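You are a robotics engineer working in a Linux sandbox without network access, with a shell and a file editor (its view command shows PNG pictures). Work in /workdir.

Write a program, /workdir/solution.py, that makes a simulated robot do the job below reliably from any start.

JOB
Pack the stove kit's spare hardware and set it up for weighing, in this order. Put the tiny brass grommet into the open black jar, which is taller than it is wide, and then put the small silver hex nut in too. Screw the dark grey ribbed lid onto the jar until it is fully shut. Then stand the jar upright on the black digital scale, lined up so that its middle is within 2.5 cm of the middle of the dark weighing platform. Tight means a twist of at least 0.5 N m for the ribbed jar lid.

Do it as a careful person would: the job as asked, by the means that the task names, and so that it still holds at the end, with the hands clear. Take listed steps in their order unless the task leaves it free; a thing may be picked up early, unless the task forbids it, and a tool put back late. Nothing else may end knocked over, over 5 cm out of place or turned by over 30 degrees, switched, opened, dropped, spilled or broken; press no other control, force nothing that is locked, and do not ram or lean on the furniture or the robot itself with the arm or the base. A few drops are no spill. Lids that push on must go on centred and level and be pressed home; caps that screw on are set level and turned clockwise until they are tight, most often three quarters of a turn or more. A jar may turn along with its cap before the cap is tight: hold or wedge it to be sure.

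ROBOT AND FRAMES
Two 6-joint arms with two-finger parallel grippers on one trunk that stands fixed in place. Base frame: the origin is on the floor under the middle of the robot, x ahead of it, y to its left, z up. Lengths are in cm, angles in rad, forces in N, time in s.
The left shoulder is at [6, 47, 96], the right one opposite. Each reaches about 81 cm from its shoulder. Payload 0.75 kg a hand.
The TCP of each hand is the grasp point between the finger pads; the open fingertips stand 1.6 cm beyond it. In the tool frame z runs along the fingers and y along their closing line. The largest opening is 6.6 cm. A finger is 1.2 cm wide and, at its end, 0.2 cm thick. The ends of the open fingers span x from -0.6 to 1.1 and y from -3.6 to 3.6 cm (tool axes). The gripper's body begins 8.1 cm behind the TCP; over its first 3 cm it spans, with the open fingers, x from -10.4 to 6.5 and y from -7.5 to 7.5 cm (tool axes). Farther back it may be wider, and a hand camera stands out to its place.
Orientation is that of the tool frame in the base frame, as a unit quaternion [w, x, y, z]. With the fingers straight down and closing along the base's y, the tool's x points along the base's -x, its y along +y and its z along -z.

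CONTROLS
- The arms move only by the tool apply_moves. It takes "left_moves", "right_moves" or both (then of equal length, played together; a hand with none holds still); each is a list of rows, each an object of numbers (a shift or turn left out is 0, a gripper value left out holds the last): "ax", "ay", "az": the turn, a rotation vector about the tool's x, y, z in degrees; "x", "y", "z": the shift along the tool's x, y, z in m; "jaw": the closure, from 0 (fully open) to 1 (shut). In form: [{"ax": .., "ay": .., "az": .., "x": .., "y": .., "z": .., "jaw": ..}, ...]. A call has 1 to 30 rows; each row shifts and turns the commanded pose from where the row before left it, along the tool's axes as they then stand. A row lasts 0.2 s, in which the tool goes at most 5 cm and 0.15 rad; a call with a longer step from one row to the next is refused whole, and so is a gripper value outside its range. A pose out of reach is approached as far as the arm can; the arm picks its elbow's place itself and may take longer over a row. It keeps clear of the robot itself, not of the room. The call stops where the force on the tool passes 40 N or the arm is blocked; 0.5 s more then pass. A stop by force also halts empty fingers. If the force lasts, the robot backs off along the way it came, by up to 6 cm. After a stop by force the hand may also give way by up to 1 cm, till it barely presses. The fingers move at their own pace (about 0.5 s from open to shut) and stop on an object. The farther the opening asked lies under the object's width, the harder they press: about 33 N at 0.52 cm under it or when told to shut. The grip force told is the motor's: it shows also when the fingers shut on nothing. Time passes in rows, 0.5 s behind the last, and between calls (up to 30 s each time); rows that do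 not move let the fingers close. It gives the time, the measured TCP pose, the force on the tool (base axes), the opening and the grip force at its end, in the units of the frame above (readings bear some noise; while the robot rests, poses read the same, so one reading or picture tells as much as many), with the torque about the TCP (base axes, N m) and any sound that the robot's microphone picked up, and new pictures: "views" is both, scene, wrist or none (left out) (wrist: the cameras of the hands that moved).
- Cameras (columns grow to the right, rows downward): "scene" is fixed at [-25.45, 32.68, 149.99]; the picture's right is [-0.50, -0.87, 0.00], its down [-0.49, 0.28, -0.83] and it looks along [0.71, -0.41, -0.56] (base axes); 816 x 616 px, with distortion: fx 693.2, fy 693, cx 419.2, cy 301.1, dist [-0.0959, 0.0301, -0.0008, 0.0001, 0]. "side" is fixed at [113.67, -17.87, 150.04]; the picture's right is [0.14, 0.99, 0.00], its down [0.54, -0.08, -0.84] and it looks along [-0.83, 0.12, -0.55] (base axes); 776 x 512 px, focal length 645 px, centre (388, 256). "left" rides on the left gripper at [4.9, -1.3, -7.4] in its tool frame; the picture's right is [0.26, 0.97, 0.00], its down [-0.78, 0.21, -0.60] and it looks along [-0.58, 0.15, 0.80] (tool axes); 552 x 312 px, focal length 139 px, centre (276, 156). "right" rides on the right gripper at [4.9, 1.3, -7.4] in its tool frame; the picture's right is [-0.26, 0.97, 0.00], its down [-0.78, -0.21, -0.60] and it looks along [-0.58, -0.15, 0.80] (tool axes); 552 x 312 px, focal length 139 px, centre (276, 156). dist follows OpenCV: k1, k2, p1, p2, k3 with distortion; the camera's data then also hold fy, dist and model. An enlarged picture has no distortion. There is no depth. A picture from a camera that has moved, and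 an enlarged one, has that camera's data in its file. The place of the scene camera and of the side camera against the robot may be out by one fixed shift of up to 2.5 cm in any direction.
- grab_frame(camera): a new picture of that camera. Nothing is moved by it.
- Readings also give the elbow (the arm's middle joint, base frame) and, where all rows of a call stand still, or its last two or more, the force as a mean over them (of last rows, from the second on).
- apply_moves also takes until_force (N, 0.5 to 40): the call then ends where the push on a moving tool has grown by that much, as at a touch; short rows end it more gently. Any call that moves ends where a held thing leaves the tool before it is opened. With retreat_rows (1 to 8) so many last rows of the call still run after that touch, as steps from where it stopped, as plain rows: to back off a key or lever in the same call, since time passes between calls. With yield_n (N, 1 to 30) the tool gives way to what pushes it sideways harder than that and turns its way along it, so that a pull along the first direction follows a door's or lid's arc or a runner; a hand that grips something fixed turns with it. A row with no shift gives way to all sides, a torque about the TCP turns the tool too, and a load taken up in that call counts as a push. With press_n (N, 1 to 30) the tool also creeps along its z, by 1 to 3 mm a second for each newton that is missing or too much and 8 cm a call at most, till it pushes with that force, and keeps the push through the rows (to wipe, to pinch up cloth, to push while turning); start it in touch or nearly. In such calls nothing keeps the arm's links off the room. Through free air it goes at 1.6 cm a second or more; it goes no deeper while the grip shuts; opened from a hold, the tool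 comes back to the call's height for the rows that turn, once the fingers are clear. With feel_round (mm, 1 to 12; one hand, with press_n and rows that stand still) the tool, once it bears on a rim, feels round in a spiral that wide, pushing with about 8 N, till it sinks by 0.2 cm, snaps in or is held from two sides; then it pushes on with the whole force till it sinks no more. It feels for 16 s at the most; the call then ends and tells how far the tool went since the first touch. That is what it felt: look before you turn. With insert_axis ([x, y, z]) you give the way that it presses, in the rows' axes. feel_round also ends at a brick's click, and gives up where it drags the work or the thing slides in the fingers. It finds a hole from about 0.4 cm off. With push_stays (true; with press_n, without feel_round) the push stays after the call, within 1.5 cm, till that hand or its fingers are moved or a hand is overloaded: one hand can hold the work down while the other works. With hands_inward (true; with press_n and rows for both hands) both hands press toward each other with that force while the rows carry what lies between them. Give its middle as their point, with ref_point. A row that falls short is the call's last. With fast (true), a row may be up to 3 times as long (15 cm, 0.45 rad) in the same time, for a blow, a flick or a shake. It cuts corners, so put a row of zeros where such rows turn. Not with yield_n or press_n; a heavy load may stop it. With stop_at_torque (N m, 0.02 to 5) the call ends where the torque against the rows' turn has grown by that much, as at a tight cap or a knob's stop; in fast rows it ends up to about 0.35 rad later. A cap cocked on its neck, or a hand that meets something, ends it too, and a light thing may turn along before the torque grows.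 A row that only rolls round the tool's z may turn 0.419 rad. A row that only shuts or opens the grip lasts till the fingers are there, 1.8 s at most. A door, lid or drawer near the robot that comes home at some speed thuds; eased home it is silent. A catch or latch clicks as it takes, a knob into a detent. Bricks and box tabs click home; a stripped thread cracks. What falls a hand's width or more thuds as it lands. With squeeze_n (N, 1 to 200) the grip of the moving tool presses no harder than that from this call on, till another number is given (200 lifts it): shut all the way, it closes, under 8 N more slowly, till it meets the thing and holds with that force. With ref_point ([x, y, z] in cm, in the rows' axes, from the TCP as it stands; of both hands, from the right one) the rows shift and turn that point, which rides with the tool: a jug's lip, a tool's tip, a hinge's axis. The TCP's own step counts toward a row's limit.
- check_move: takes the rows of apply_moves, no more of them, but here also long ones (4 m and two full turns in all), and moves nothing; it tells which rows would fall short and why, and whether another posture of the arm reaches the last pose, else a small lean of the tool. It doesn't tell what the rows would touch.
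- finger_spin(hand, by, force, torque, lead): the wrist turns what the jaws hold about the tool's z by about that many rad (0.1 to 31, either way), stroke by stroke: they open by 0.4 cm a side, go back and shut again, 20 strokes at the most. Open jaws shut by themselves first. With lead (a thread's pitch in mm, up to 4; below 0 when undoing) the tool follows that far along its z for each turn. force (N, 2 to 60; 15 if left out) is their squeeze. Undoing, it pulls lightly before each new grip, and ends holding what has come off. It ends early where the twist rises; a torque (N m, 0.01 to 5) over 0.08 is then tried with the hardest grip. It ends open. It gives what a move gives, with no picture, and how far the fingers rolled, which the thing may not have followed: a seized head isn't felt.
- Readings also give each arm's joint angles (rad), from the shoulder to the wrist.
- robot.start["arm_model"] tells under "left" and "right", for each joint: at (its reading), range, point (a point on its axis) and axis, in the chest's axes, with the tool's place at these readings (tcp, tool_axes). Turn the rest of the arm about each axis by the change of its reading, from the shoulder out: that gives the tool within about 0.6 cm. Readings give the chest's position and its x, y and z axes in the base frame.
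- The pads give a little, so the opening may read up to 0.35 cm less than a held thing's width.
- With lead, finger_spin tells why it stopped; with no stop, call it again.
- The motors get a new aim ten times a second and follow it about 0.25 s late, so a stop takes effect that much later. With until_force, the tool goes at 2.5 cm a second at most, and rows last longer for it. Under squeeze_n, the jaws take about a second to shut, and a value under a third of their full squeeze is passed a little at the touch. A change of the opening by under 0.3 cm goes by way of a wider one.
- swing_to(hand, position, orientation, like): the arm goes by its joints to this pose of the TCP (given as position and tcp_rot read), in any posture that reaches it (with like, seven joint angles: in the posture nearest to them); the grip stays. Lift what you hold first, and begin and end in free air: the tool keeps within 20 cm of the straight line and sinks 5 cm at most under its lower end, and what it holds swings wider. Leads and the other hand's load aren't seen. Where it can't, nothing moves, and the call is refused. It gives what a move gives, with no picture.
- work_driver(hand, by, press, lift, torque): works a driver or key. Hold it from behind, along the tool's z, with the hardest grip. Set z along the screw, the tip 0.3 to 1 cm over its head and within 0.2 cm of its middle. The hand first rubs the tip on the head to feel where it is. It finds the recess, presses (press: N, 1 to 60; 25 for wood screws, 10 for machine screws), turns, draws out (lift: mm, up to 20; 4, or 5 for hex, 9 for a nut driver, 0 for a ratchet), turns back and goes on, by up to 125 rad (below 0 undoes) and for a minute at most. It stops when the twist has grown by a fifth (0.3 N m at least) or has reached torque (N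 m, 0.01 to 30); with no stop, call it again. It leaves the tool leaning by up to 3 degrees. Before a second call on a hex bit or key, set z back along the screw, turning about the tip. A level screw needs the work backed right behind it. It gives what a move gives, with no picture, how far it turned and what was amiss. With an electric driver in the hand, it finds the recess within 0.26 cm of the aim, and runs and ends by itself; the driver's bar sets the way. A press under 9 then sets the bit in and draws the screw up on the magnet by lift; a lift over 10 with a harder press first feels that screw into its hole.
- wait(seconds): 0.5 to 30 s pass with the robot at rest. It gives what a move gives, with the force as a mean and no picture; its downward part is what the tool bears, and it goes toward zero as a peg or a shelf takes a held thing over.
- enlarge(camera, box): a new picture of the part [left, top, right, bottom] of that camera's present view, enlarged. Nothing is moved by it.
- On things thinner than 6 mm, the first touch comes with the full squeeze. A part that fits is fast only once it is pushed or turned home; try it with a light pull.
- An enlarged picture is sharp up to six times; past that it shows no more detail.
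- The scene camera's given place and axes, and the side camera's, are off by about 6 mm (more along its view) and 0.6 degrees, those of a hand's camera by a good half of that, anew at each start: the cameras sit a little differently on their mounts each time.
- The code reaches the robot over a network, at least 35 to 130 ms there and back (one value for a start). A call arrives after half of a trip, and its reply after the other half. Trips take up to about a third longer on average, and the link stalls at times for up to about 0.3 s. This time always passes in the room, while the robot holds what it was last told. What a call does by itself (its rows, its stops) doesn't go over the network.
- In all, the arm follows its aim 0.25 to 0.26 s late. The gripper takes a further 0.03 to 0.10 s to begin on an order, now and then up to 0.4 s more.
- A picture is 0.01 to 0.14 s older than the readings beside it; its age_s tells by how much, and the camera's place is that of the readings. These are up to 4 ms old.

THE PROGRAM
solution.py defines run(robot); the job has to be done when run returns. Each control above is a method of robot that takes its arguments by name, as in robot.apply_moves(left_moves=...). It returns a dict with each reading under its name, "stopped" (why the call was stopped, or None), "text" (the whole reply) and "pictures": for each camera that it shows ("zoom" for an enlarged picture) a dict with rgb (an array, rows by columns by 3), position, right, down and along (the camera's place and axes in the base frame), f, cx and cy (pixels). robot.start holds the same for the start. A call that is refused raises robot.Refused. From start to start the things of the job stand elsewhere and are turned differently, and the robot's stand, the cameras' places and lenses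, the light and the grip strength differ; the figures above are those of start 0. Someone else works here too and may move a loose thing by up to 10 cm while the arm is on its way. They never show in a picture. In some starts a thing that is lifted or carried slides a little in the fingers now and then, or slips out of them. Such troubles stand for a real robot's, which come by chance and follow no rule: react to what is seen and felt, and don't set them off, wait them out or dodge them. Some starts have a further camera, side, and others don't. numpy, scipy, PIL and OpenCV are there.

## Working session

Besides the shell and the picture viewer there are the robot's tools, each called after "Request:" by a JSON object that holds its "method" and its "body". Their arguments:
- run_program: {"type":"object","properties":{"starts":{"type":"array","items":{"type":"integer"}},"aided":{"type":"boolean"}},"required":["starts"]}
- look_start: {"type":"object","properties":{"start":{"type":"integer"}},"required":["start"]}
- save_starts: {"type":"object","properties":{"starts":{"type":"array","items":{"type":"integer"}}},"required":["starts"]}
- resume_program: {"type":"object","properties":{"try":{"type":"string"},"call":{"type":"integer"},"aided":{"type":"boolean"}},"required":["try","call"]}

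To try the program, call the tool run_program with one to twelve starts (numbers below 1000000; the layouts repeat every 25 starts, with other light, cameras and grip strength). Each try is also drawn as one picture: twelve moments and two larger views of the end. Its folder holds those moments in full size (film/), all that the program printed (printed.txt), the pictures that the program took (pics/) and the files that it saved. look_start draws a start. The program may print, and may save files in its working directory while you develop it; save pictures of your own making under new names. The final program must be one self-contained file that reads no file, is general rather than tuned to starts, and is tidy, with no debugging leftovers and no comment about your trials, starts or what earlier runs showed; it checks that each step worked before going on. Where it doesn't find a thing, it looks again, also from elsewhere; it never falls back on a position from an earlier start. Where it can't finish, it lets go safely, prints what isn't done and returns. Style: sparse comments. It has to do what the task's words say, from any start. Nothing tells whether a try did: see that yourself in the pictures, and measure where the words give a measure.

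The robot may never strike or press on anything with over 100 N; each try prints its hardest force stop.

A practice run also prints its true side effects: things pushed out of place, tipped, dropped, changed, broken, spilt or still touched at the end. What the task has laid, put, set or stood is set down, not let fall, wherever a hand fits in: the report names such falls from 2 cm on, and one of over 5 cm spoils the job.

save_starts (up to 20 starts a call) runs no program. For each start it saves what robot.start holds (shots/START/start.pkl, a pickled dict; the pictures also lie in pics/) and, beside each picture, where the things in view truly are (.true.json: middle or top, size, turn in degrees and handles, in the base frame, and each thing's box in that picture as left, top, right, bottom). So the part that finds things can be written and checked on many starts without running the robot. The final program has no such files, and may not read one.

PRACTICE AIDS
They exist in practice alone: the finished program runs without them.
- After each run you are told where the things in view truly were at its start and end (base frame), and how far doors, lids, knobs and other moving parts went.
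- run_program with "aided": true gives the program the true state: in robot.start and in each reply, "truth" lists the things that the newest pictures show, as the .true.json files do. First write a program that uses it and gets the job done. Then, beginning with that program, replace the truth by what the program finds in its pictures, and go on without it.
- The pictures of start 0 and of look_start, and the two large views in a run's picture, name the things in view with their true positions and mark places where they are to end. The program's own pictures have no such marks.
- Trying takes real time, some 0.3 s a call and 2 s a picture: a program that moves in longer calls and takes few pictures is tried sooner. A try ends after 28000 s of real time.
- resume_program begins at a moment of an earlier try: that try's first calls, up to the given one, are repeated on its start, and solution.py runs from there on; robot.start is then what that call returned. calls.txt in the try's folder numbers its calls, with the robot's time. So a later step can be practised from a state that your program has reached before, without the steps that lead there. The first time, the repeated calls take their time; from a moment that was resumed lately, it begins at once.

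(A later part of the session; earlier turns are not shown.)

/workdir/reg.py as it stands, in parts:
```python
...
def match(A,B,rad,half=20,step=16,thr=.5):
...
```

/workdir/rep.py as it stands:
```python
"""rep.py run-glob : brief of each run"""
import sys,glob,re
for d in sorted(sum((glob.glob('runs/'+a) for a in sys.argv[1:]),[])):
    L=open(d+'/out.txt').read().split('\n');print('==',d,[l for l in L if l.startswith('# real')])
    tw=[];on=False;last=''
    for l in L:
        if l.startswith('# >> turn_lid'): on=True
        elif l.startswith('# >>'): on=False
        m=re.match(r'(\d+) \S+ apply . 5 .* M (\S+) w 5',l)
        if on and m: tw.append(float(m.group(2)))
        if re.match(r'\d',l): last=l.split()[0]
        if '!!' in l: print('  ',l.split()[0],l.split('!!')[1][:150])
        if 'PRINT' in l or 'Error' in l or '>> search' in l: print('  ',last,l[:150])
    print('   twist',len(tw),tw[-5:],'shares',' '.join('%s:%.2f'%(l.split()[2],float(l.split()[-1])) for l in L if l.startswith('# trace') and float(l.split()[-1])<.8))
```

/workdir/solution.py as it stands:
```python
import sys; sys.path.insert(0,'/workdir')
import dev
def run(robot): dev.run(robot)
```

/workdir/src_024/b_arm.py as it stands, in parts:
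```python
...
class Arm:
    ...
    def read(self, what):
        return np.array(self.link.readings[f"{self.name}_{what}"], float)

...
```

Request:
{"method": "run_program", "body": {"starts": [228,229,230,231,232,233,234,235,236,237,238,239], "aided": true}}

```text
start 228: the program ran to its end; ended at 541 s after 347 calls; force stops 0; side effects: none; picture: runs/027_start228/film.png
truly, at the start (base frame, cm): brass grommet middle [27.4, 13.7, 86.4], turned 102.0 degrees; black parts jar middle [32.3, 1.6, 89.8], turned -88.0 degrees; nut middle [33.5, 8.1, 86.4], turned 148.0 degrees; scale platform top [62.2, 9.0, 87.8], turned -90.0 degrees; ribbed jar lid middle [43.0, -2.0, 86.8], turned -90.0 degrees; scale power button middle [54.2, 13.3, 87.6], slid to -0.0 (shut 0.0, open 0.2); shallow black cup middle [52.8, 26.6, 87.1], turned -90.0 degrees; scale tare button middle [54.2, 4.7, 87.6], slid to -0.0 (shut 0.0, open 0.2); teaspoon middle [50.5, -20.0, 86.7], turned -87.0 degrees; aluminium pot middle [61.1, 26.3, 89.1], turned -90.0 degrees; enamel mug middle [60.0, -17.0, 90.0], turned -120.0 degrees; black digital scale middle [60.0, 9.0, 86.9], turned -90.0 degrees; aluminium heat sheet middle [59.4, 33.0, 86.1], turned -90.0 degrees; white bottle cap middle [64.0, -4.5, 86.7], turned -90.0 degrees
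truly, at the end (base frame, cm): brass grommet middle [61.5, 9.9, 88.6], turned 93.0 degrees; black parts jar middle [62.1, 9.2, 91.6], turned -81.0 degrees; nut middle [61.5, 7.9, 88.6], turned -118.0 degrees; scale platform top [62.2, 9.0, 87.8], turned -90.0 degrees; sponge middle [54.0, -36.5, 87.6]; teaspoon middle [50.5, -20.0, 86.7], turned -87.0 degrees; shallow black cup middle [52.8, 26.6, 87.1], turned -90.0 degrees; aluminium heat sheet middle [59.4, 33.0, 86.1], turned -90.0 degrees; aluminium pot middle [61.1, 26.3, 89.1], turned -90.0 degrees; scale power button middle [54.2, 13.3, 87.6], slid to -0.0 (shut 0.0, open 0.2); enamel mug middle [60.0, -17.0, 90.0], turned -120.0 degrees; small mesh pot stand middle [63.9, 36.8, 88.0], turned -62.0 degrees; steel tea infuser middle [65.0, -28.5, 91.2], turned -90.0 degrees
truly, parts that move: scale power button slides from 0 (shut) to 2 (open) mm: -0 at the start, -0 to -0 on the way, -0 at the end; scale tare button slides from 0 (shut) to 2 (open) mm: -0 at the start, -0 to -0 on the way, -0 at the end; thermometer power button slides from 0 (shut) to 2 (open) mm: -0 at the start, -0 to -0 on the way, -0 at the end; thermometer unit button slides from 0 (shut) to 2 (open) mm: -0 at the start, -0 to -0 on the way, -0 at the end; kit bin lid turns from 0 (shut) to 110 (open) degrees: -0 at the start, -0 to -0 on the way, -0 at the end
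Trouble: a move of the left arm ended early (stopped in row 6 (left hand): the held thing left the tool; the commanded pose is now the measured one).
Trouble: the jar slips in the holding hand.
The job is done.

start 229: the program ran to its end; ended at 417 s after 258 calls; force stops 0; side effects: none; picture: runs/027_start229/film.png
truly, at the start (base frame, cm): brass grommet middle [33.3, 20.8, 86.4], turned -69.0 degrees; black parts jar middle [31.0, 14.6, 89.8], turned -125.0 degrees; nut middle [29.9, 8.3, 86.4], turned -58.0 degrees; scale platform top [62.2, 14.0, 87.8], turned -90.0 degrees; ribbed jar lid middle [43.0, 3.0, 86.8], turned -90.0 degrees; shallow black cup middle [52.8, 31.6, 87.1], turned -90.0 degrees; scale power button middle [54.2, 18.3, 87.6], slid to -0.0 (shut 0.0, open 0.2); teaspoon middle [50.5, -15.0, 86.7], turned -87.0 degrees; scale tare button middle [54.2, 9.7, 87.6], slid to -0.0 (shut 0.0, open 0.2); aluminium pot middle [61.1, 31.3, 89.1], turned -90.0 degrees; aluminium heat sheet middle [59.4, 37.9, 86.1], turned -90.0 degrees; enamel mug middle [60.0, -12.0, 90.0], turned -120.0 degrees; black digital scale middle [60.0, 14.0, 86.9], turned -90.0 degrees; small mesh pot stand middle [63.9, 41.8, 88.0], turned -62.0 degrees; white bottle cap middle [64.0, 0.5, 86.7], turned -90.0 degrees; sponge middle [54.0, -31.5, 87.6]
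truly, at the end (base frame, cm): brass grommet middle [60.9, 15.0, 88.6], turned -40.0 degrees; black parts jar middle [62.3, 14.1, 91.6], turned -104.0 degrees; nut middle [63.0, 13.9, 88.6], turned -179.0 degrees; scale platform top [62.2, 14.0, 87.8], turned -90.0 degrees; sponge middle [54.0, -31.5, 87.6]; shallow black cup middle [52.8, 31.6, 87.1], turned -90.0 degrees; teaspoon middle [50.5, -15.0, 86.7], turned -87.0 degrees; scale power button middle [54.2, 18.3, 87.6], slid to -0.0 (shut 0.0, open 0.2); aluminium heat sheet middle [59.4, 37.9, 86.1], turned -90.0 degrees; aluminium pot middle [61.1, 31.3, 89.1], turned -90.0 degrees
truly, parts that move: scale power button slides from 0 (shut) to 2 (open) mm: -0 at the start, -0 to -0 on the way, -0 at the end; scale tare button slides from 0 (shut) to 2 (open) mm: -0 at the start, -0 to -0 on the way, -0 at the end; thermometer power button slides from 0 (shut) to 2 (open) mm: -0 at the start, -0 to -0 on the way, -0 at the end; thermometer unit button slides from 0 (shut) to 2 (open) mm: -0 at the start, -0 to -0 on the way, -0 at the end; kit bin lid turns from 0 (shut) to 110 (open) degrees: -0 at the start, -0 to -0 on the way, -0 at the end
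The job is done.

start 230: the program ran to its end; ended at 408 s after 262 calls; force stops 0; side effects: none; picture: runs/027_start230/film.png
truly, at the start (base frame, cm): brass grommet middle [31.3, 22.3, 86.4], turned -20.0 degrees; black parts jar middle [39.1, 15.5, 89.8], turned 169.0 degrees; nut middle [35.7, 4.6, 86.4], turned -164.0 degrees; scale platform top [62.2, 14.0, 87.8], turned -90.0 degrees; shallow black cup middle [52.8, 31.6, 87.1], turned -90.0 degrees; scale power button middle [54.2, 18.3, 87.6], slid to -0.0 (shut 0.0, open 0.2); ribbed jar lid middle [43.0, 3.0, 86.8], turned -90.0 degrees; aluminium pot middle [61.1, 31.3, 89.1], turned -90.0 degrees; scale tare button middle [54.2, 9.7, 87.6], slid to -0.0 (shut 0.0, open 0.2); sponge middle [54.0, -31.5, 87.6]; aluminium heat sheet middle [59.4, 38.0, 86.1], turned -90.0 degrees; black digital scale middle [60.0, 14.0, 86.9], turned -90.0 degrees; small mesh pot stand middle [63.9, 41.8, 88.0], turned -62.0 degrees
truly, at the end (base frame, cm): brass grommet middle [63.7, 14.9, 88.7], turned -121.0 degrees; black parts jar middle [62.2, 14.3, 91.6], turned -168.0 degrees; nut middle [61.9, 14.3, 88.6], turned -56.0 degrees; scale platform top [62.2, 14.0, 87.8], turned -90.0 degrees; sponge middle [54.0, -31.5, 87.6]; shallow black cup middle [52.8, 31.6, 87.1], turned -90.0 degrees; teaspoon middle [50.5, -15.0, 86.7], turned -87.0 degrees; scale power button middle [54.2, 18.3, 87.6], slid to -0.0 (shut 0.0, open 0.2); aluminium heat sheet middle [59.4, 38.0, 86.1], turned -90.0 degrees; aluminium pot middle [61.1, 31.3, 89.1], turned -90.0 degrees; small mesh pot stand middle [63.9, 41.8, 88.0], turned -62.0 degrees; scale tare button middle [54.2, 9.7, 87.6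], slid to -0.0 (shut 0.0, open 0.2)
truly, parts that move: scale power button slides from 0 (shut) to 2 (open) mm: -0 at the start, -0 to -0 on the way, -0 at the end; scale tare button slides from 0 (shut) to 2 (open) mm: -0 at the start, -0 to -0 on the way, -0 at the end; thermometer power button slides from 0 (shut) to 2 (open) mm: -0 at the start, -0 to -0 on the way, -0 at the end; thermometer unit button slides from 0 (shut) to 2 (open) mm: -0 at the start, -0 to -0 on the way, -0 at the end; kit bin lid turns from 0 (shut) to 110 (open) degrees: -0 at the start, -0 to -0 on the way, -0 at the end
Trouble: a move of the left arm ended early (stopped in row 6 (left hand): the held thing left the tool; the commanded pose is now the measured one).
The job is done.

start 231: the program ran to its end; ended at 446 s after 293 calls; force stops 0; side effects: none; picture: runs/027_start231/film.png
truly, at the start (base frame, cm): brass grommet middle [34.1, 15.8, 86.4], turned -106.0 degrees; black parts jar middle [48.9, 13.7, 89.8], turned -95.0 degrees; nut middle [36.8, 7.3, 86.4], turned 165.0 degrees; scale platform top [67.2, 14.0, 87.8], turned -90.0 degrees; ribbed jar lid middle [48.0, 3.0, 86.8], turned -90.0 degrees; scale power button middle [59.2, 18.3, 87.6], slid to -0.0 (shut 0.0, open 0.2); scale tare button middle [59.2, 9.7, 87.6], slid to -0.0 (shut 0.0, open 0.2); teaspoon middle [55.5, -15.0, 86.7], turned -87.0 degrees; shallow black cup middle [57.8, 31.6, 87.1], turned -90.0 degrees; black digital scale middle [65.0, 14.0, 86.9], turned -90.0 degrees; enamel mug middle [65.0, -12.0, 90.0], turned -120.0 degrees; aluminium pot middle [66.1, 31.3, 89.1], turned -90.0 degrees
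truly, at the end (base frame, cm): brass grommet middle [66.6, 15.7, 88.6], turned -92.0 degrees; black parts jar middle [67.3, 14.2, 91.6], turned -91.0 degrees; nut middle [67.4, 14.4, 88.6], turned -157.0 degrees; scale platform top [67.2, 14.0, 87.8], turned -90.0 degrees; sponge middle [59.0, -31.5, 87.6]; shallow black cup middle [57.8, 31.6, 87.1], turned -90.0 degrees; teaspoon middle [55.5, -15.0, 86.7], turned -87.0 degrees; scale power button middle [59.2, 18.3, 87.6], slid to -0.0 (shut 0.0, open 0.2); aluminium heat sheet middle [64.4, 38.0, 86.1], turned -90.0 degrees
truly, parts that move: scale power button slides from 0 (shut) to 2 (open) mm: -0 at the start, -0 to -0 on the way, -0 at the end; scale tare button slides from 0 (shut) to 2 (open) mm: -0 at the start, -0 to -0 on the way, -0 at the end; thermometer power button slides from 0 (shut) to 2 (open) mm: -0 at the start, -0 to -0 on the way, -0 at the end; thermometer unit button slides from 0 (shut) to 2 (open) mm: -0 at the start, -0 to -0 on the way, -0 at the end; kit bin lid turns from 0 (shut) to 110 (open) degrees: -0 at the start, -0 to -0 on the way, -0 at the end
The job is done.

start 232: the program ran to its end; ended at 435 s after 290 calls; force stops 0; side effects: none; picture: runs/027_start232/film.png
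truly, at the start (base frame, cm): brass grommet middle [24.6, 25.0, 86.4], turned 155.0 degrees; black parts jar middle [41.3, 16.5, 89.8], turned 75.0 degrees; nut middle [26.5, 6.9, 86.4], turned -97.0 degrees; scale platform top [62.2, 14.0, 87.8], turned -90.0 degrees; shallow black cup middle [52.8, 31.6, 87.1], turned -90.0 degrees; scale power button middle [54.2, 18.3, 87.6], slid to -0.0 (shut 0.0, open 0.2); sponge middle [54.0, -31.5, 87.6]; ribbed jar lid middle [43.0, 3.0, 86.8], turned -90.0 degrees; aluminium pot middle [61.1, 31.3, 89.1], turned -90.0 degrees; scale tare button middle [54.2, 9.7, 87.6], slid to -0.0 (shut 0.0, open 0.2); aluminium heat sheet middle [59.4, 38.0, 86.1], turned -90.0 degrees; black digital scale middle [60.0, 14.0, 86.9], turned -90.0 degrees
truly, at the end (base frame, cm): brass grommet middle [60.3, 13.3, 88.6], turned 75.0 degrees; black parts jar middle [61.3, 14.7, 91.6], turned 73.0 degrees; nut middle [60.0, 14.9, 88.6], turned -120.0 degrees; scale platform top [62.2, 14.0, 87.8], turned -90.0 degrees; shallow black cup middle [52.8, 31.6, 87.1], turned -90.0 degrees; sponge middle [54.0, -31.5, 87.6]; teaspoon middle [50.5, -15.0, 86.7], turned -87.0 degrees; scale power button middle [54.2, 18.3, 87.6], slid to -0.0 (shut 0.0, open 0.2); aluminium heat sheet middle [59.4, 38.0, 86.1], turned -90.0 degrees; aluminium pot middle [61.1, 31.3, 89.1], turned -90.0 degrees; ribbed jar lid middle [61.3, 14.7, 94.9], turned 18.0 degrees; small mesh pot stand middle [63.9, 41.8, 88.0], turned -62.0 degrees; scale tare button middle [54.2, 9.7, 87.6], slid to -0.0 (shut 0.0, open 0.2)
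truly, parts that move: scale power button slides from 0 (shut) to 2 (open) mm: -0 at the start, -0 to -0 on the way, -0 at the end; scale tare button slides from 0 (shut) to 2 (open) mm: -0 at the start, -0 to -0 on the way, -0 at the end; thermometer power button slides from 0 (shut) to 2 (open) mm: -0 at the start, -0 to -0 on the way, -0 at the end; thermometer unit button slides from 0 (shut) to 2 (open) mm: -0 at the start, -0 to -0 on the way, -0 at the end; kit bin lid turns from 0 (shut) to 110 (open) degrees: -0 at the start, -0 to -0 on the way, -0 at the end
The job is done.

start 233: the program ran to its end; ended at 441 s after 295 calls; force stops 0; side effects: none; picture: runs/027_start233/film.png
truly, at the start (base frame, cm): brass grommet middle [36.5, 19.5, 86.4], turned -12.0 degrees; black parts jar middle [44.8, 18.8, 89.8], turned -88.0 degrees; nut middle [26.8, 10.7, 86.4], turned -4.0 degrees; scale platform top [62.2, 19.0, 87.8], turned -90.0 degrees; shallow black cup middle [52.8, 36.6, 87.1], turned -90.0 degrees; scale power button middle [54.2, 23.3, 87.6], slid to -0.0 (shut 0.0, open 0.2); aluminium pot middle [61.1, 36.3, 89.1], turned -90.0 degrees; scale tare button middle [54.2, 14.7, 87.6], slid to -0.0 (shut 0.0, open 0.2); ribbed jar lid middle [43.0, 8.0, 86.8], turned -90.0 degrees; aluminium heat sheet middle [59.4, 43.0, 86.1], turned -90.0 degrees; black digital scale middle [60.0, 19.0, 86.9], turned -90.0 degrees; small mesh pot stand middle [63.9, 46.8, 88.0], turned -62.0 degrees; thermometer probe middle [75.6, 32.2, 98.1], turned -90.0 degrees; sponge middle [54.0, -26.5, 87.6]; clear water bottle middle [75.2, 32.9, 95.8], turned -90.0 degrees; braided probe lead middle [76.3, 31.2, 93.7]
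truly, at the end (base frame, cm): brass grommet middle [62.5, 19.0, 88.6], turned -150.0 degrees; black parts jar middle [61.7, 19.5, 91.6], turned -59.0 degrees; nut middle [60.5, 19.8, 88.6], turned 50.0 degrees; scale platform top [62.2, 19.0, 87.8], turned -90.0 degrees; shallow black cup middle [52.8, 36.6, 87.1], turned -90.0 degrees; sponge middle [54.0, -26.5, 87.6]; scale power button middle [54.2, 23.3, 87.6], slid to -0.0 (shut 0.0, open 0.2); aluminium pot middle [61.1, 36.3, 89.1], turned -90.0 degrees; aluminium heat sheet middle [59.4, 43.0, 86.1], turned -90.0 degrees; teaspoon middle [50.5, -10.0, 86.7], turned -87.0 degrees; scale tare button middle [54.2, 14.7, 87.6], slid to -0.0 (shut 0.0, open 0.2); ribbed jar lid middle [61.7, 19.5, 94.9], turned 31.0 degrees; black digital scale middle [60.0, 19.0, 86.9], turned -90.0 degrees; small mesh pot stand middle [63.9, 46.8, 88.0], turned -62.0 degrees
truly, parts that move: scale power button slides from 0 (shut) to 2 (open) mm: -0 at the start, -0 to -0 on the way, -0 at the end; scale tare button slides from 0 (shut) to 2 (open) mm: -0 at the start, -0 to -0 on the way, -0 at the end; thermometer power button slides from 0 (shut) to 2 (open) mm: -0 at the start, -0 to -0 on the way, -0 at the end; thermometer unit button slides from 0 (shut) to 2 (open) mm: -0 at the start, -0 to -0 on the way, -0 at the end; kit bin lid turns from 0 (shut) to 110 (open) degrees: -0 at the start, -0 to -0 on the way, -0 at the end
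Trouble: the nut isn't under the hand.
The job is done.

start 234: the program ran to its end; ended at 430 s after 283 calls; force stops 0; side effects: none; picture: runs/027_start234/film.png
truly, at the start (base frame, cm): brass grommet middle [32.5, 13.2, 86.4], turned 161.0 degrees; black parts jar middle [33.1, -2.9, 89.8], turned 35.0 degrees; nut middle [40.1, -10.2, 86.4], turned 139.0 degrees; scale platform top [62.2, -6.0, 87.8], turned -90.0 degrees; ribbed jar lid middle [43.0, -17.0, 86.8], turned -90.0 degrees; scale tare button middle [54.2, -10.3, 87.6], slid to -0.0 (shut 0.0, open 0.2); shallow black cup middle [52.8, 11.6, 87.1], turned -90.0 degrees; scale power button middle [54.2, -1.7, 87.6], slid to -0.0 (shut 0.0, open 0.2); teaspoon middle [50.5, -35.0, 86.7], turned -87.0 degrees; enamel mug middle [60.0, -32.0, 90.0], turned -120.0 degrees; aluminium pot middle [61.1, 11.3, 89.1], turned -90.0 degrees; black digital scale middle [60.0, -6.0, 86.9], turned -90.0 degrees; aluminium heat sheet middle [59.4, 17.9, 86.1], turned -90.0 degrees; white bottle cap middle [64.0, -19.5, 86.7], turned -90.0 degrees
truly, at the end (base frame, cm): brass grommet middle [61.2, -7.4, 88.6], turned 82.0 degrees; black parts jar middle [62.2, -6.1, 91.6], turned 13.0 degrees; nut middle [62.8, -7.4, 88.6], turned -83.0 degrees; scale platform top [62.2, -6.0, 87.8], turned -90.0 degrees; teaspoon middle [50.5, -35.0, 86.7], turned -87.0 degrees; sponge middle [54.0, -51.5, 87.6]; enamel mug middle [60.0, -32.0, 90.0], turned -120.0 degrees; square mesh trivet middle [59.5, 44.5, 86.1], turned -82.0 degrees; shallow black cup middle [52.8, 11.6, 87.1], turned -90.0 degrees; aluminium heat sheet middle [59.4, 17.9, 86.1], turned -90.0 degrees; lighter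 trigger middle [51.7, 64.0, 88.1], slid to -0.0 (shut 0.0, open 0.3); scale tare button middle [54.2, -10.3, 87.6], slid to -0.0 (shut 0.0, open 0.2)
truly, parts that move: scale tare button slides from 0 (shut) to 2 (open) mm: -0 at the start, -0 to -0 on the way, -0 at the end; scale power button slides from 0 (shut) to 2 (open) mm: -0 at the start, -0 to -0 on the way, -0 at the end; lighter trigger slides from 0 (shut) to 3 (open) mm: -0 at the start, -0 to -0 on the way, -0 at the end; thermometer unit button slides from 0 (shut) to 2 (open) mm: -0 at the start, -0 to -0 on the way, -0 at the end; thermometer power button slides from 0 (shut) to 2 (open) mm: -0 at the start, -0 to -0 on the way, -0 at the end; kit bin lid turns from 0 (shut) to 110 (open) degrees: -0 at the start, -0 to -0 on the way, -0 at the end
The job is done.

start 235: the program ran to its end; ended at 430 s after 275 calls; force stops 0; side effects: none; picture: runs/027_start235/film.png
truly, at the start (base frame, cm): brass grommet middle [34.4, 38.5, 86.4], turned -94.0 degrees; black parts jar middle [42.7, 16.2, 89.8], turned 1.0 degrees; nut middle [36.3, 1.3, 86.4], turned -122.0 degrees; scale platform top [62.2, 19.0, 87.8], turned -90.0 degrees; scale power button middle [54.2, 23.3, 87.6], slid to -0.0 (shut 0.0, open 0.2); ribbed jar lid middle [43.0, 8.0, 86.8], turned -90.0 degrees; shallow black cup middle [52.8, 36.6, 87.1], turned -90.0 degrees; scale tare button middle [54.2, 14.7, 87.6], slid to -0.0 (shut 0.0, open 0.2); aluminium pot middle [61.1, 36.3, 89.1], turned -90.0 degrees; black digital scale middle [60.0, 19.0, 86.9], turned -90.0 degrees; aluminium heat sheet middle [59.4, 43.0, 86.1], turned -90.0 degrees; sponge middle [54.0, -26.5, 87.6]; small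 mesh pot stand middle [63.9, 46.8, 88.0], turned -62.0 degrees; thermometer probe middle [75.6, 32.2, 98.1], turned -90.0 degrees
truly, at the end (base frame, cm): brass grommet middle [62.2, 19.2, 88.6], turned -104.0 degrees; black parts jar middle [62.3, 19.0, 91.6], turned 11.0 degrees; nut middle [63.9, 19.2, 89.0], turned -84.0 degrees; scale platform top [62.2, 19.0, 87.8], turned -90.0 degrees; shallow black cup middle [52.8, 36.6, 87.1], turned -90.0 degrees; sponge middle [54.0, -26.5, 87.6]; scale power button middle [54.2, 23.3, 87.6], slid to -0.0 (shut 0.0, open 0.2); aluminium pot middle [61.1, 36.3, 89.1], turned -90.0 degrees; aluminium heat sheet middle [59.4, 43.0, 86.1], turned -90.0 degrees; scale tare button middle [54.2, 14.7, 87.6], slid to -0.0 (shut 0.0, open 0.2); ribbed jar lid middle [62.3, 19.0, 94.9], turned 26.0 degrees; teaspoon middle [50.5, -10.0, 86.7], turned -87.0 degrees; black digital scale middle [60.0, 19.0, 86.9], turned -90.0 degrees; small mesh pot stand middle [63.9, 46.8, 88.0], turned -62.0 degrees
truly, parts that move: scale power button slides from 0 (shut) to 2 (open) mm: -0 at the start, -0 to -0 on the way, -0 at the end; scale tare button slides from 0 (shut) to 2 (open) mm: -0 at the start, -0 to -0 on the way, -0 at the end; thermometer power button slides from 0 (shut) to 2 (open) mm: -0 at the start, -0 to -0 on the way, -0 at the end; thermometer unit button slides from 0 (shut) to 2 (open) mm: -0 at the start, -0 to -0 on the way, -0 at the end; kit bin lid turns from 0 (shut) to 110 (open) degrees: -0 at the start, -0 to -0 on the way, -0 at the end
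The job is done.

start 236: the program ran to its end; ended at 420 s after 275 calls; force stops 0; side effects: none; picture: runs/027_start236/film.png
truly, at the start (base frame, cm): brass grommet middle [41.0, 33.0, 86.4], turned 9.0 degrees; black parts jar middle [31.1, 13.1, 89.8], turned -85.0 degrees; nut middle [25.7, 8.1, 86.4], turned -4.0 degrees; scale platform top [62.2, 19.0, 87.8], turned -90.0 degrees; shallow black cup middle [52.8, 36.6, 87.1], turned -90.0 degrees; scale power button middle [54.2, 23.3, 87.6], slid to -0.0 (shut 0.0, open 0.2); ribbed jar lid middle [43.0, 8.0, 86.8], turned -90.0 degrees; scale tare button middle [54.2, 14.7, 87.6], slid to -0.0 (shut 0.0, open 0.2); sponge middle [54.0, -26.5, 87.6]; aluminium pot middle [61.1, 36.3, 89.1], turned -90.0 degrees; aluminium heat sheet middle [59.4, 43.0, 86.1], turned -90.0 degrees; black digital scale middle [60.0, 19.0, 86.9], turned -90.0 degrees
truly, at the end (base frame, cm): brass grommet middle [61.4, 19.6, 88.6], turned -6.0 degrees; black parts jar middle [61.9, 19.3, 91.6], turned -72.0 degrees; nut middle [62.6, 18.5, 89.0], turned -132.0 degrees; scale platform top [62.2, 19.0, 87.8], turned -90.0 degrees; shallow black cup middle [52.8, 36.6, 87.1], turned -90.0 degrees; sponge middle [54.0, -26.5, 87.6]; scale power button middle [54.2, 23.3, 87.6], slid to -0.0 (shut 0.0, open 0.2); teaspoon middle [50.5, -10.0, 86.7], turned -87.0 degrees; aluminium heat sheet middle [59.4, 43.0, 86.1], turned -90.0 degrees; aluminium pot middle [61.1, 36.3, 89.1], turned -90.0 degrees; scale tare button middle [54.2, 14.7, 87.6], slid to -0.0 (shut 0.0, open 0.2); ribbed jar lid middle [61.9, 19.3, 94.9], turned 8.0 degrees
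truly, parts that move: scale power button slides from 0 (shut) to 2 (open) mm: -0 at the start, -0 to -0 on the way, -0 at the end; scale tare button slides from 0 (shut) to 2 (open) mm: -0 at the start, -0 to -0 on the way, -0 at the end; thermometer power button slides from 0 (shut) to 2 (open) mm: -0 at the start, -0 to -0 on the way, -0 at the end; thermometer unit button slides from 0 (shut) to 2 (open) mm: -0 at the start, -0 to -0 on the way, -0 at the end; kit bin lid turns from 0 (shut) to 110 (open) degrees: -0 at the start, -0 to -0 on the way, -0 at the end
The job is done.

start 237: the program ran to its end; ended at 402 s after 257 calls; force stops 0; side effects: none; picture: runs/027_start237/film.png
truly, at the start (base frame, cm): brass grommet middle [36.1, 37.6, 86.4], turned -47.0 degrees; black parts jar middle [32.3, 16.9, 89.8], turned 93.0 degrees; nut middle [28.2, 11.3, 86.4], turned 171.0 degrees; scale platform top [62.2, 14.0, 87.8], turned -90.0 degrees; shallow black cup middle [52.8, 31.6, 87.1], turned -90.0 degrees; sponge middle [54.0, -31.5, 87.6]; scale power button middle [54.2, 18.3, 87.6], slid to -0.0 (shut 0.0, open 0.2); aluminium heat sheet middle [59.4, 38.0, 86.1], turned -90.0 degrees; aluminium pot middle [61.1, 31.3, 89.1], turned -90.0 degrees
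truly, at the end (base frame, cm): brass grommet middle [61.8, 14.3, 88.6], turned -81.0 degrees; black parts jar middle [61.9, 14.1, 91.6], turned 102.0 degrees; nut middle [62.5, 13.1, 89.0], turned -146.0 degrees; scale platform top [62.2, 14.0, 87.8], turned -90.0 degrees; shallow black cup middle [52.8, 31.6, 87.1], turned -90.0 degrees; sponge middle [54.0, -31.5, 87.6]; teaspoon middle [50.5, -15.0, 86.7], turned -87.0 degrees; scale power button middle [54.2, 18.3, 87.6], slid to -0.0 (shut 0.0, open 0.2); aluminium heat sheet middle [59.4, 38.0, 86.1], turned -90.0 degrees; aluminium pot middle [61.1, 31.3, 89.1], turned -90.0 degrees; small mesh pot stand middle [63.9, 41.8, 88.0], turned -62.0 degrees; ribbed jar lid middle [61.9, 14.1, 94.9], turned 16.0 degrees; scale tare button middle [54.2, 9.7, 87.6], slid to -0.0 (shut 0.0, open 0.2)
truly, parts that move: scale power button slides from 0 (shut) to 2 (open) mm: -0 at the start, -0 to -0 on the way, -0 at the end; scale tare button slides from 0 (shut) to 2 (open) mm: -0 at the start, -0 to -0 on the way, -0 at the end; thermometer power button slides from 0 (shut) to 2 (open) mm: -0 at the start, -0 to -0 on the way, -0 at the end; thermometer unit button slides from 0 (shut) to 2 (open) mm: -0 at the start, -0 to -0 on the way, -0 at the end; kit bin lid turns from 0 (shut) to 110 (open) degrees: -0 at the start, -0 to -0 on the way, -0 at the end
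The job is done.

start 238: the program ran to its end; ended at 449 s after 292 calls; force stops 0; side effects: none; picture: runs/027_start238/film.png
truly, at the start (base frame, cm): brass grommet middle [29.4, 14.4, 86.4], turned -30.0 degrees; black parts jar middle [36.5, 19.3, 89.8], turned -3.0 degrees; nut middle [26.8, 17.9, 86.4], turned -34.0 degrees; scale platform top [62.2, 14.0, 87.8], turned -90.0 degrees; shallow black cup middle [52.8, 31.6, 87.1], turned -90.0 degrees; scale power button middle [54.2, 18.3, 87.6], slid to -0.0 (shut 0.0, open 0.2); aluminium pot middle [61.1, 31.3, 89.1], turned -90.0 degrees; aluminium heat sheet middle [59.4, 38.0, 86.1], turned -90.0 degrees; sponge middle [54.0, -31.5, 87.6]; small mesh pot stand middle [63.9, 41.8, 88.0], turned -62.0 degrees; scale tare button middle [54.2, 9.7, 87.6], slid to -0.0 (shut 0.0, open 0.2); ribbed jar lid middle [43.0, 3.0, 86.8], turned -90.0 degrees
truly, at the end (base frame, cm): brass grommet middle [62.2, 14.2, 88.6], turned -4.0 degrees; black parts jar middle [62.1, 14.4, 91.6], turned 11.0 degrees; nut middle [61.4, 15.5, 89.0], turned 37.0 degrees; scale platform top [62.2, 14.0, 87.8], turned -90.0 degrees; shallow black cup middle [52.8, 31.6, 87.1], turned -90.0 degrees; sponge middle [54.0, -31.5, 87.6]; teaspoon middle [50.5, -15.0, 86.7], turned -87.0 degrees; scale power button middle [54.2, 18.3, 87.6], slid to -0.0 (shut 0.0, open 0.2); aluminium heat sheet middle [59.4, 38.0, 86.1], turned -90.0 degrees; aluminium pot middle [61.1, 31.3, 89.1], turned -90.0 degrees; small mesh pot stand middle [63.9, 41.8, 88.0], turned -62.0 degrees; ribbed jar lid middle [62.1, 14.4, 94.9], turned 30.0 degrees; scale tare button middle [54.2, 9.7, 87.6], slid to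 -0.0 (shut 0.0, open 0.2)
truly, parts that move: scale power button slides from 0 (shut) to 2 (open) mm: -0 at the start, -0 to -0 on the way, -0 at the end; scale tare button slides from 0 (shut) to 2 (open) mm: -0 at the start, -0 to -0 on the way, -0 at the end; thermometer power button slides from 0 (shut) to 2 (open) mm: -0 at the start, -0 to -0 on the way, -0 at the end; thermometer unit button slides from 0 (shut) to 2 (open) mm: -0 at the start, -0 to -0 on the way, -0 at the end; kit bin lid turns from 0 (shut) to 110 (open) degrees: -0 at the start, -0 to -0 on the way, -0 at the end
The job is done.

start 239: the program ran to its end; ended at 438 s after 282 calls; force stops 0; side effects: none; picture: runs/027_start239/film.png
truly, at the start (base frame, cm): brass grommet middle [34.4, 25.8, 86.4], turned -109.0 degrees; black parts jar middle [38.6, 19.2, 89.8], turned -74.0 degrees; nut middle [22.8, 7.7, 86.4], turned 53.0 degrees; scale platform top [62.2, 14.0, 87.8], turned -90.0 degrees; shallow black cup middle [52.8, 31.6, 87.1], turned -90.0 degrees; scale power button middle [54.2, 18.3, 87.6], slid to -0.0 (shut 0.0, open 0.2); ribbed jar lid middle [43.0, 3.0, 86.8], turned -90.0 degrees; aluminium pot middle [61.1, 31.3, 89.1], turned -90.0 degrees; scale tare button middle [54.2, 9.7, 87.6], slid to -0.0 (shut 0.0, open 0.2); aluminium heat sheet middle [59.4, 38.0, 86.1], turned -90.0 degrees; sponge middle [54.0, -31.5, 87.6]; black digital scale middle [60.0, 14.0, 86.9], turned -90.0 degrees; small mesh pot stand middle [63.9, 41.8, 88.0], turned -62.0 degrees
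truly, at the end (base frame, cm): brass grommet middle [62.1, 12.7, 88.6], turned -65.0 degrees; black parts jar middle [62.0, 14.1, 91.6], turned -72.0 degrees; nut middle [62.2, 14.6, 88.6], turned 107.0 degrees; scale platform top [62.2, 14.0, 87.8], turned -90.0 degrees; shallow black cup middle [52.8, 31.6, 87.1], turned -90.0 degrees; sponge middle [54.0, -31.5, 87.6]; teaspoon middle [50.5, -15.0, 86.7], turned -87.0 degrees; scale power button middle [54.2, 18.3, 87.6], slid to -0.0 (shut 0.0, open 0.2); aluminium heat sheet middle [59.4, 38.0, 86.1], turned -90.0 degrees; aluminium pot middle [61.1, 31.3, 89.1], turned -90.0 degrees; small mesh pot stand middle [63.9, 41.8, 88.0], turned -62.0 degrees; scale tare button middle [54.2, 9.7, 87.6], slid to -0.0 (shut 0.0, open 0.2); ribbed jar lid middle [62.0, 14.1, 94.9], turned 19.0 degrees
truly, parts that move: scale power button slides from 0 (shut) to 2 (open) mm: -0 at the start, -0 to -0 on the way, -0 at the end; scale tare button slides from 0 (shut) to 2 (open) mm: -0 at the start, -0 to -0 on the way, -0 at the end; thermometer power button slides from 0 (shut) to 2 (open) mm: -0 at the start, -0 to -0 on the way, -0 at the end; thermometer unit button slides from 0 (shut) to 2 (open) mm: -0 at the start, -0 to -0 on the way, -0 at the end; kit bin lid turns from 0 (shut) to 110 (open) degrees: -0 at the start, -0 to -0 on the way, -0 at the end
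The job is done.
```

```bash
cd /workdir; cat t_rel.py | head -30; python3 t_rel.py '027*' | cut -c1-200; python3 rep.py '027*' | grep -v "^==\|job is done" | cut -c1-170; grep -h "^# shows" runs/027*/out.txt | awk '{printf "%s:%s:%s ",substr($3,1,1),substr($4,1,1),$6}'
```

```text
import sys,glob,re
for d in sorted(sum((glob.glob('runs/'+a) for a in sys.argv[1:]),[])):
    L=open(d+'/out.txt').read().split('\n');st=0;vals=[];tw=[]
    for l in L:
        if l.startswith('# >> tighten'): st=1
        if st and ' truth ' in l:
            j=re.search(r"\(' jar', (\[.*?\]), (\S+), (\S+)\)",l);k=re.search(r"\(' lid', (\[.*?\]), (\S+), (\S+)\)",l)
            if j and k: vals.append((round((float(j.group(2))-float(k.group(2)))%360),round(eval(k.group(1))[2]-eval(j.group(1))[2],1)))
    if vals: print(d,vals[0],vals[-1],'turn',(vals[-1][0]-vals[0][0])%360)
runs/027_start228 (352, 3.6) (253, 3.3) turn 261
runs/027_start229 (327, 3.6) (230, 3.3) turn 263
runs/027_start230 (253, 3.6) (153, 3.3) turn 260
runs/027_start231 (347, 3.6) (248, 3.3) turn 261
runs/027_start232 (156, 3.6) (55, 3.3) turn 259
runs/027_start233 (10, 3.6) (270, 3.3) turn 260
runs/027_start234 (106, 3.6) (9, 3.3) turn 263
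runs/027_start235 (87, 3.6) (345, 3.3) turn 258
runs/027_start236 (12, 3.6) (280, 3.3) turn 268
runs/027_start237 (182, 3.6) (86, 3.3) turn 264
runs/027_start238 (80, 3.6) (341, 3.3) turn 261
runs/027_start239 (10, 3.6) (269, 3.3) turn 259
   97  stopped in row 6 (left hand): the held thing left the tool; the commanded pose is now the measured one
   98 # PRINT Trouble: a move of the left arm ended early (stopped in row 6 (left hand): the held thing left the tool; the commanded pose is now the measure
   282 # PRINT Trouble: the jar slips in the holding hand.
   twist 31 [0.24, 0.56, 0.7, 0.39, 0.87] shares 235:0.63 303:0.61 322:0.79 326:0.73
   twist 30 [0.11, 0.11, 0.45, 0.71, 0.93] shares 170:0.63 233:0.71 237:0.71
   92  stopped in row 6 (left hand): the held thing left the tool; the commanded pose is now the measured one
   93 # PRINT Trouble: a move of the left arm ended early (stopped in row 6 (left hand): the held thing left the tool; the commanded pose is now the measure
   twist 29 [0.06, 0.02, 0.22, 0.55, 0.77] shares 166:0.75 172:0.58 228:0.80 235:0.67 239:0.58
   twist 30 [0.1, 0.17, 0.39, 0.65, 0.92] shares 164:0.80 178:0.79 204:0.60 268:0.74 272:0.64
   twist 30 [0.08, 0.15, 0.53, 0.75, 0.36] shares 192:0.70 198:0.64 256:0.76 263:0.72 270:0.71
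   88 # PRINT Trouble: the nut isn't under the hand.
   twist 29 [0.08, 0.1, 0.15, 0.49, 0.8] shares 57:0.79 89:0.00 113:0.78 135:0.75 204:0.63 267:0.76 273:0.75
   twist 29 [0.06, 0.07, 0.35, 0.72, 0.95] shares 178:0.80 193:0.54 262:0.78
   twist 30 [0.01, 0.18, 0.31, 0.62, 0.9] shares 172:0.80 186:0.62 242:0.79 249:0.67 253:0.71
   twist 32 [0.41, 0.55, 0.82, 0.82, 0.99] shares 171:0.77 178:0.61 243:0.77 250:0.77 254:0.80
   twist 31 [0.3, 0.53, 0.63, 0.78, 0.97] shares 161:0.65 229:0.78 234:0.79
   twist 29 [0.1, 0.08, 0.2, 0.54, 0.88] shares 202:0.63 264:0.68 269:0.69
   twist 29 [0.02, 0.03, 0.12, 0.45, 0.79] shares 189:0.79 195:0.66 257:0.79 261:0.73
g:F:0.22 n:T:0.205 g:T:0.167 n:F:0.265 g:T:0.101 n:T:0.169 g:T:0.242 n:T:0.022 g:T:0.227 n:T:0.188 g:T:0.154 n:T:0.148 g:T:0.169 n:T:0.368 g:T:0.095 n:F:0.108 g:F:0.313 n:F:0.112 g:T:0.091 n:T:0.038 g:F:0.114 n:F:0.329 g:T:0.059 n:T:0.111 
```

```bash
cd /workdir && cat > t_tw.py <<'E'
import sys,glob,re,pickle,numpy as np
rows=[]
for d in sorted(sum((glob.glob('runs/'+a) for a in sys.argv[1:]),[])):
    L=open(d+'/out.txt').read().split('\n');on=False;ses=[];hold=None
    for l in L:
        if l.startswith('# >> turn_lid'): on=True;ses.append([hold,[],0])
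        elif l.startswith('# >>'): on=False
        m=re.match(r'(\d+) \S+ apply (.) (\d+) .* M (\S+) w (5\.\S+) (\S+)',l)
        if m and not on and m.group(3)=='2': hold=(m.group(2),float(m.group(5)),float(m.group(6)))
        if on and m and m.group(3)!='2': ses[-1][1].append(float(m.group(4)));ses[-1][2]=float(m.group(6))
    for h,tw,g in ses: rows.append((h[2],d[5:8]+d[14:],h[0],h[1],g,'drag %.2f'%np.median(tw[:5]),tw[-5:]))
for r in sorted(rows)[:int(30)]: print(*r)
print([r[0] for r in sorted(rows)][30:])
E
python3 t_tw.py '024*' '026*' '027*'
```

```text
21.4 024205 r 5.36 20.6 drag 0.12 [0.01, 0.21, 0.51, 0.8, 0.88]
21.8 024209 l 5.46 22.4 drag 0.09 [0.08, 0.09, 0.17, 0.56, 0.79]
23.1 024206 r 5.42 23.2 drag 0.10 [0.09, 0.19, 0.44, 0.68, 0.87]
23.2 024201 r 5.4 23.1 drag 0.11 [0.08, 0.08, 0.21, 0.57, 0.9]
23.6 027231 r 5.4 24.0 drag 0.12 [0.1, 0.17, 0.39, 0.65, 0.92]
24.7 026223 r 5.47 24.7 drag 0.12 [0.15, 0.04, 0.21, 0.52, 0.83]
25.1 027229 r 5.33 24.6 drag 0.11 [0.11, 0.11, 0.45, 0.71, 0.93]
25.8 027235 r 5.44 26.2 drag 0.10 [0.01, 0.18, 0.31, 0.62, 0.9]
26.3 027233 r 5.46 26.2 drag 0.09 [0.08, 0.1, 0.15, 0.49, 0.8]
27.7 024211 r 5.46 28.1 drag 0.09 [0.06, 0.19, 0.35, 0.58, 0.9]
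28.0 026222 r 5.36 28.5 drag 0.10 [0.06, 0.08, 0.24, 0.52, 0.9]
29.4 026217 r 5.35 28.8 drag 0.10 [0.1, 0.12, 0.28, 0.56, 0.86]
30.1 027228 r 5.34 29.6 drag 0.87 [0.87]
30.2 027228 r 5.5 29.9 drag 0.11 [0.07, 0.24, 0.56, 0.7, 0.39]
30.6 027232 r 5.46 30.3 drag 0.07 [0.08, 0.15, 0.53, 0.75, 0.36]
30.7 024208 r 5.32 31.3 drag 0.08 [0.09, 0.05, 0.18, 0.48, 0.79]
31.9 027238 r 5.34 31.7 drag 0.08 [0.1, 0.08, 0.2, 0.54, 0.88]
32.6 024202 r 5.41 32.9 drag 0.80 [0.64, 0.97]
32.6 026215 l 5.37 32.8 drag 0.10 [0.08, 0.02, 0.15, 0.48, 0.86]
32.7 027237 r 5.48 33.0 drag 0.09 [0.3, 0.53, 0.63, 0.78, 0.97]
32.8 024207 r 5.49 32.9 drag 0.10 [0.1, 0.08, 0.21, 0.58, 0.87]
32.9 024210 r 5.4 33.0 drag 0.09 [0.07, 0.14, 0.26, 0.5, 0.79]
32.9 026220 r 5.49 32.7 drag 0.06 [0.15, 0.06, 0.24, 0.48, 0.88]
32.9 026226 r 5.45 33.7 drag 0.09 [0.11, 0.01, 0.26, 0.57, 0.88]
32.9 027236 r 5.48 33.1 drag 0.13 [0.41, 0.55, 0.82, 0.82, 0.99]
33.0 026225 r 5.31 33.4 drag 0.07 [0.07, 0.05, 0.25, 0.55, 0.92]
33.0 027230 r 5.32 32.7 drag 0.06 [0.06, 0.02, 0.22, 0.55, 0.77]
33.0 027239 r 5.5 33.4 drag 0.01 [0.02, 0.03, 0.12, 0.45, 0.79]
33.1 024200 r 5.33 32.7 drag 0.07 [0.12, 0.08, 0.24, 0.54, 0.87]
33.1 024202 r 5.5 33.0 drag 0.06 [0.12, 0.03, 0.24, 0.5, 0.53]
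[33.1, 33.2, 33.2, 33.2, 33.4, 33.4]
```

```bash
cd /workdir && cat src/*.py > solution.py && wc -l solution.py && awk '{ if (length($0)>m) m=length($0) } END {print "longest", m}' solution.py && (python3 -m pyflakes solution.py 2>&1 | head) ; python3 - <<'E'
import ast,re
s=open('/workdir/solution.py').read();t=ast.parse(s)
names=[n.name for n in ast.walk(t) if isinstance(n,(ast.FunctionDef,ast.ClassDef))]+re.findall(r'\b[A-Z][A-Z_]{2,}\b',s)
print('used once:',sorted({n for n in names if len(re.findall(r'\b'+n+r'\b',s))<2}))
print([l.strip() for l in s.split('\n') if '#' in l])
print('truth' in s, 'open(' in s)
E
```

```text
1405 solution.py
longest 124
python3.13: No module named pyflakes
used once: ['INTER_CUBIC', 'INTER_LINEAR', 'INTER_NEAREST', 'MORPH_OPEN', 'MORPH_TOPHAT', 'TM_CCORR', 'WARP_INVERSE_MAP', 'run']
['# Spread of: six joint zeros, sag of shoulder, elbow and wrist, camera shift, camera turn.', '# It is carried this high over what it passes, since it may slide down in the fingers.', "# The fingertips' height over a thing's foot, their opening before the grip, the squeeze and the held width.", '# x, y, height over the bench, outward tilt and roll of the left hand; the right one mirrors them.', "# A part that has tumbled may lie on its side, where its outline doesn't fit.", '# Small parts are pinched with the fingertips on the bench, but not pressing on it.', "# Heights over the bench of the lid's lower edge as it rests on the thread, and of the turning fingertips.", "# Twists in N m beyond the wrist's friction: the one aimed at, and the one that will do if the jar slips first.", '# A part that has slipped close to the jar may be in it already.']
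False False
```

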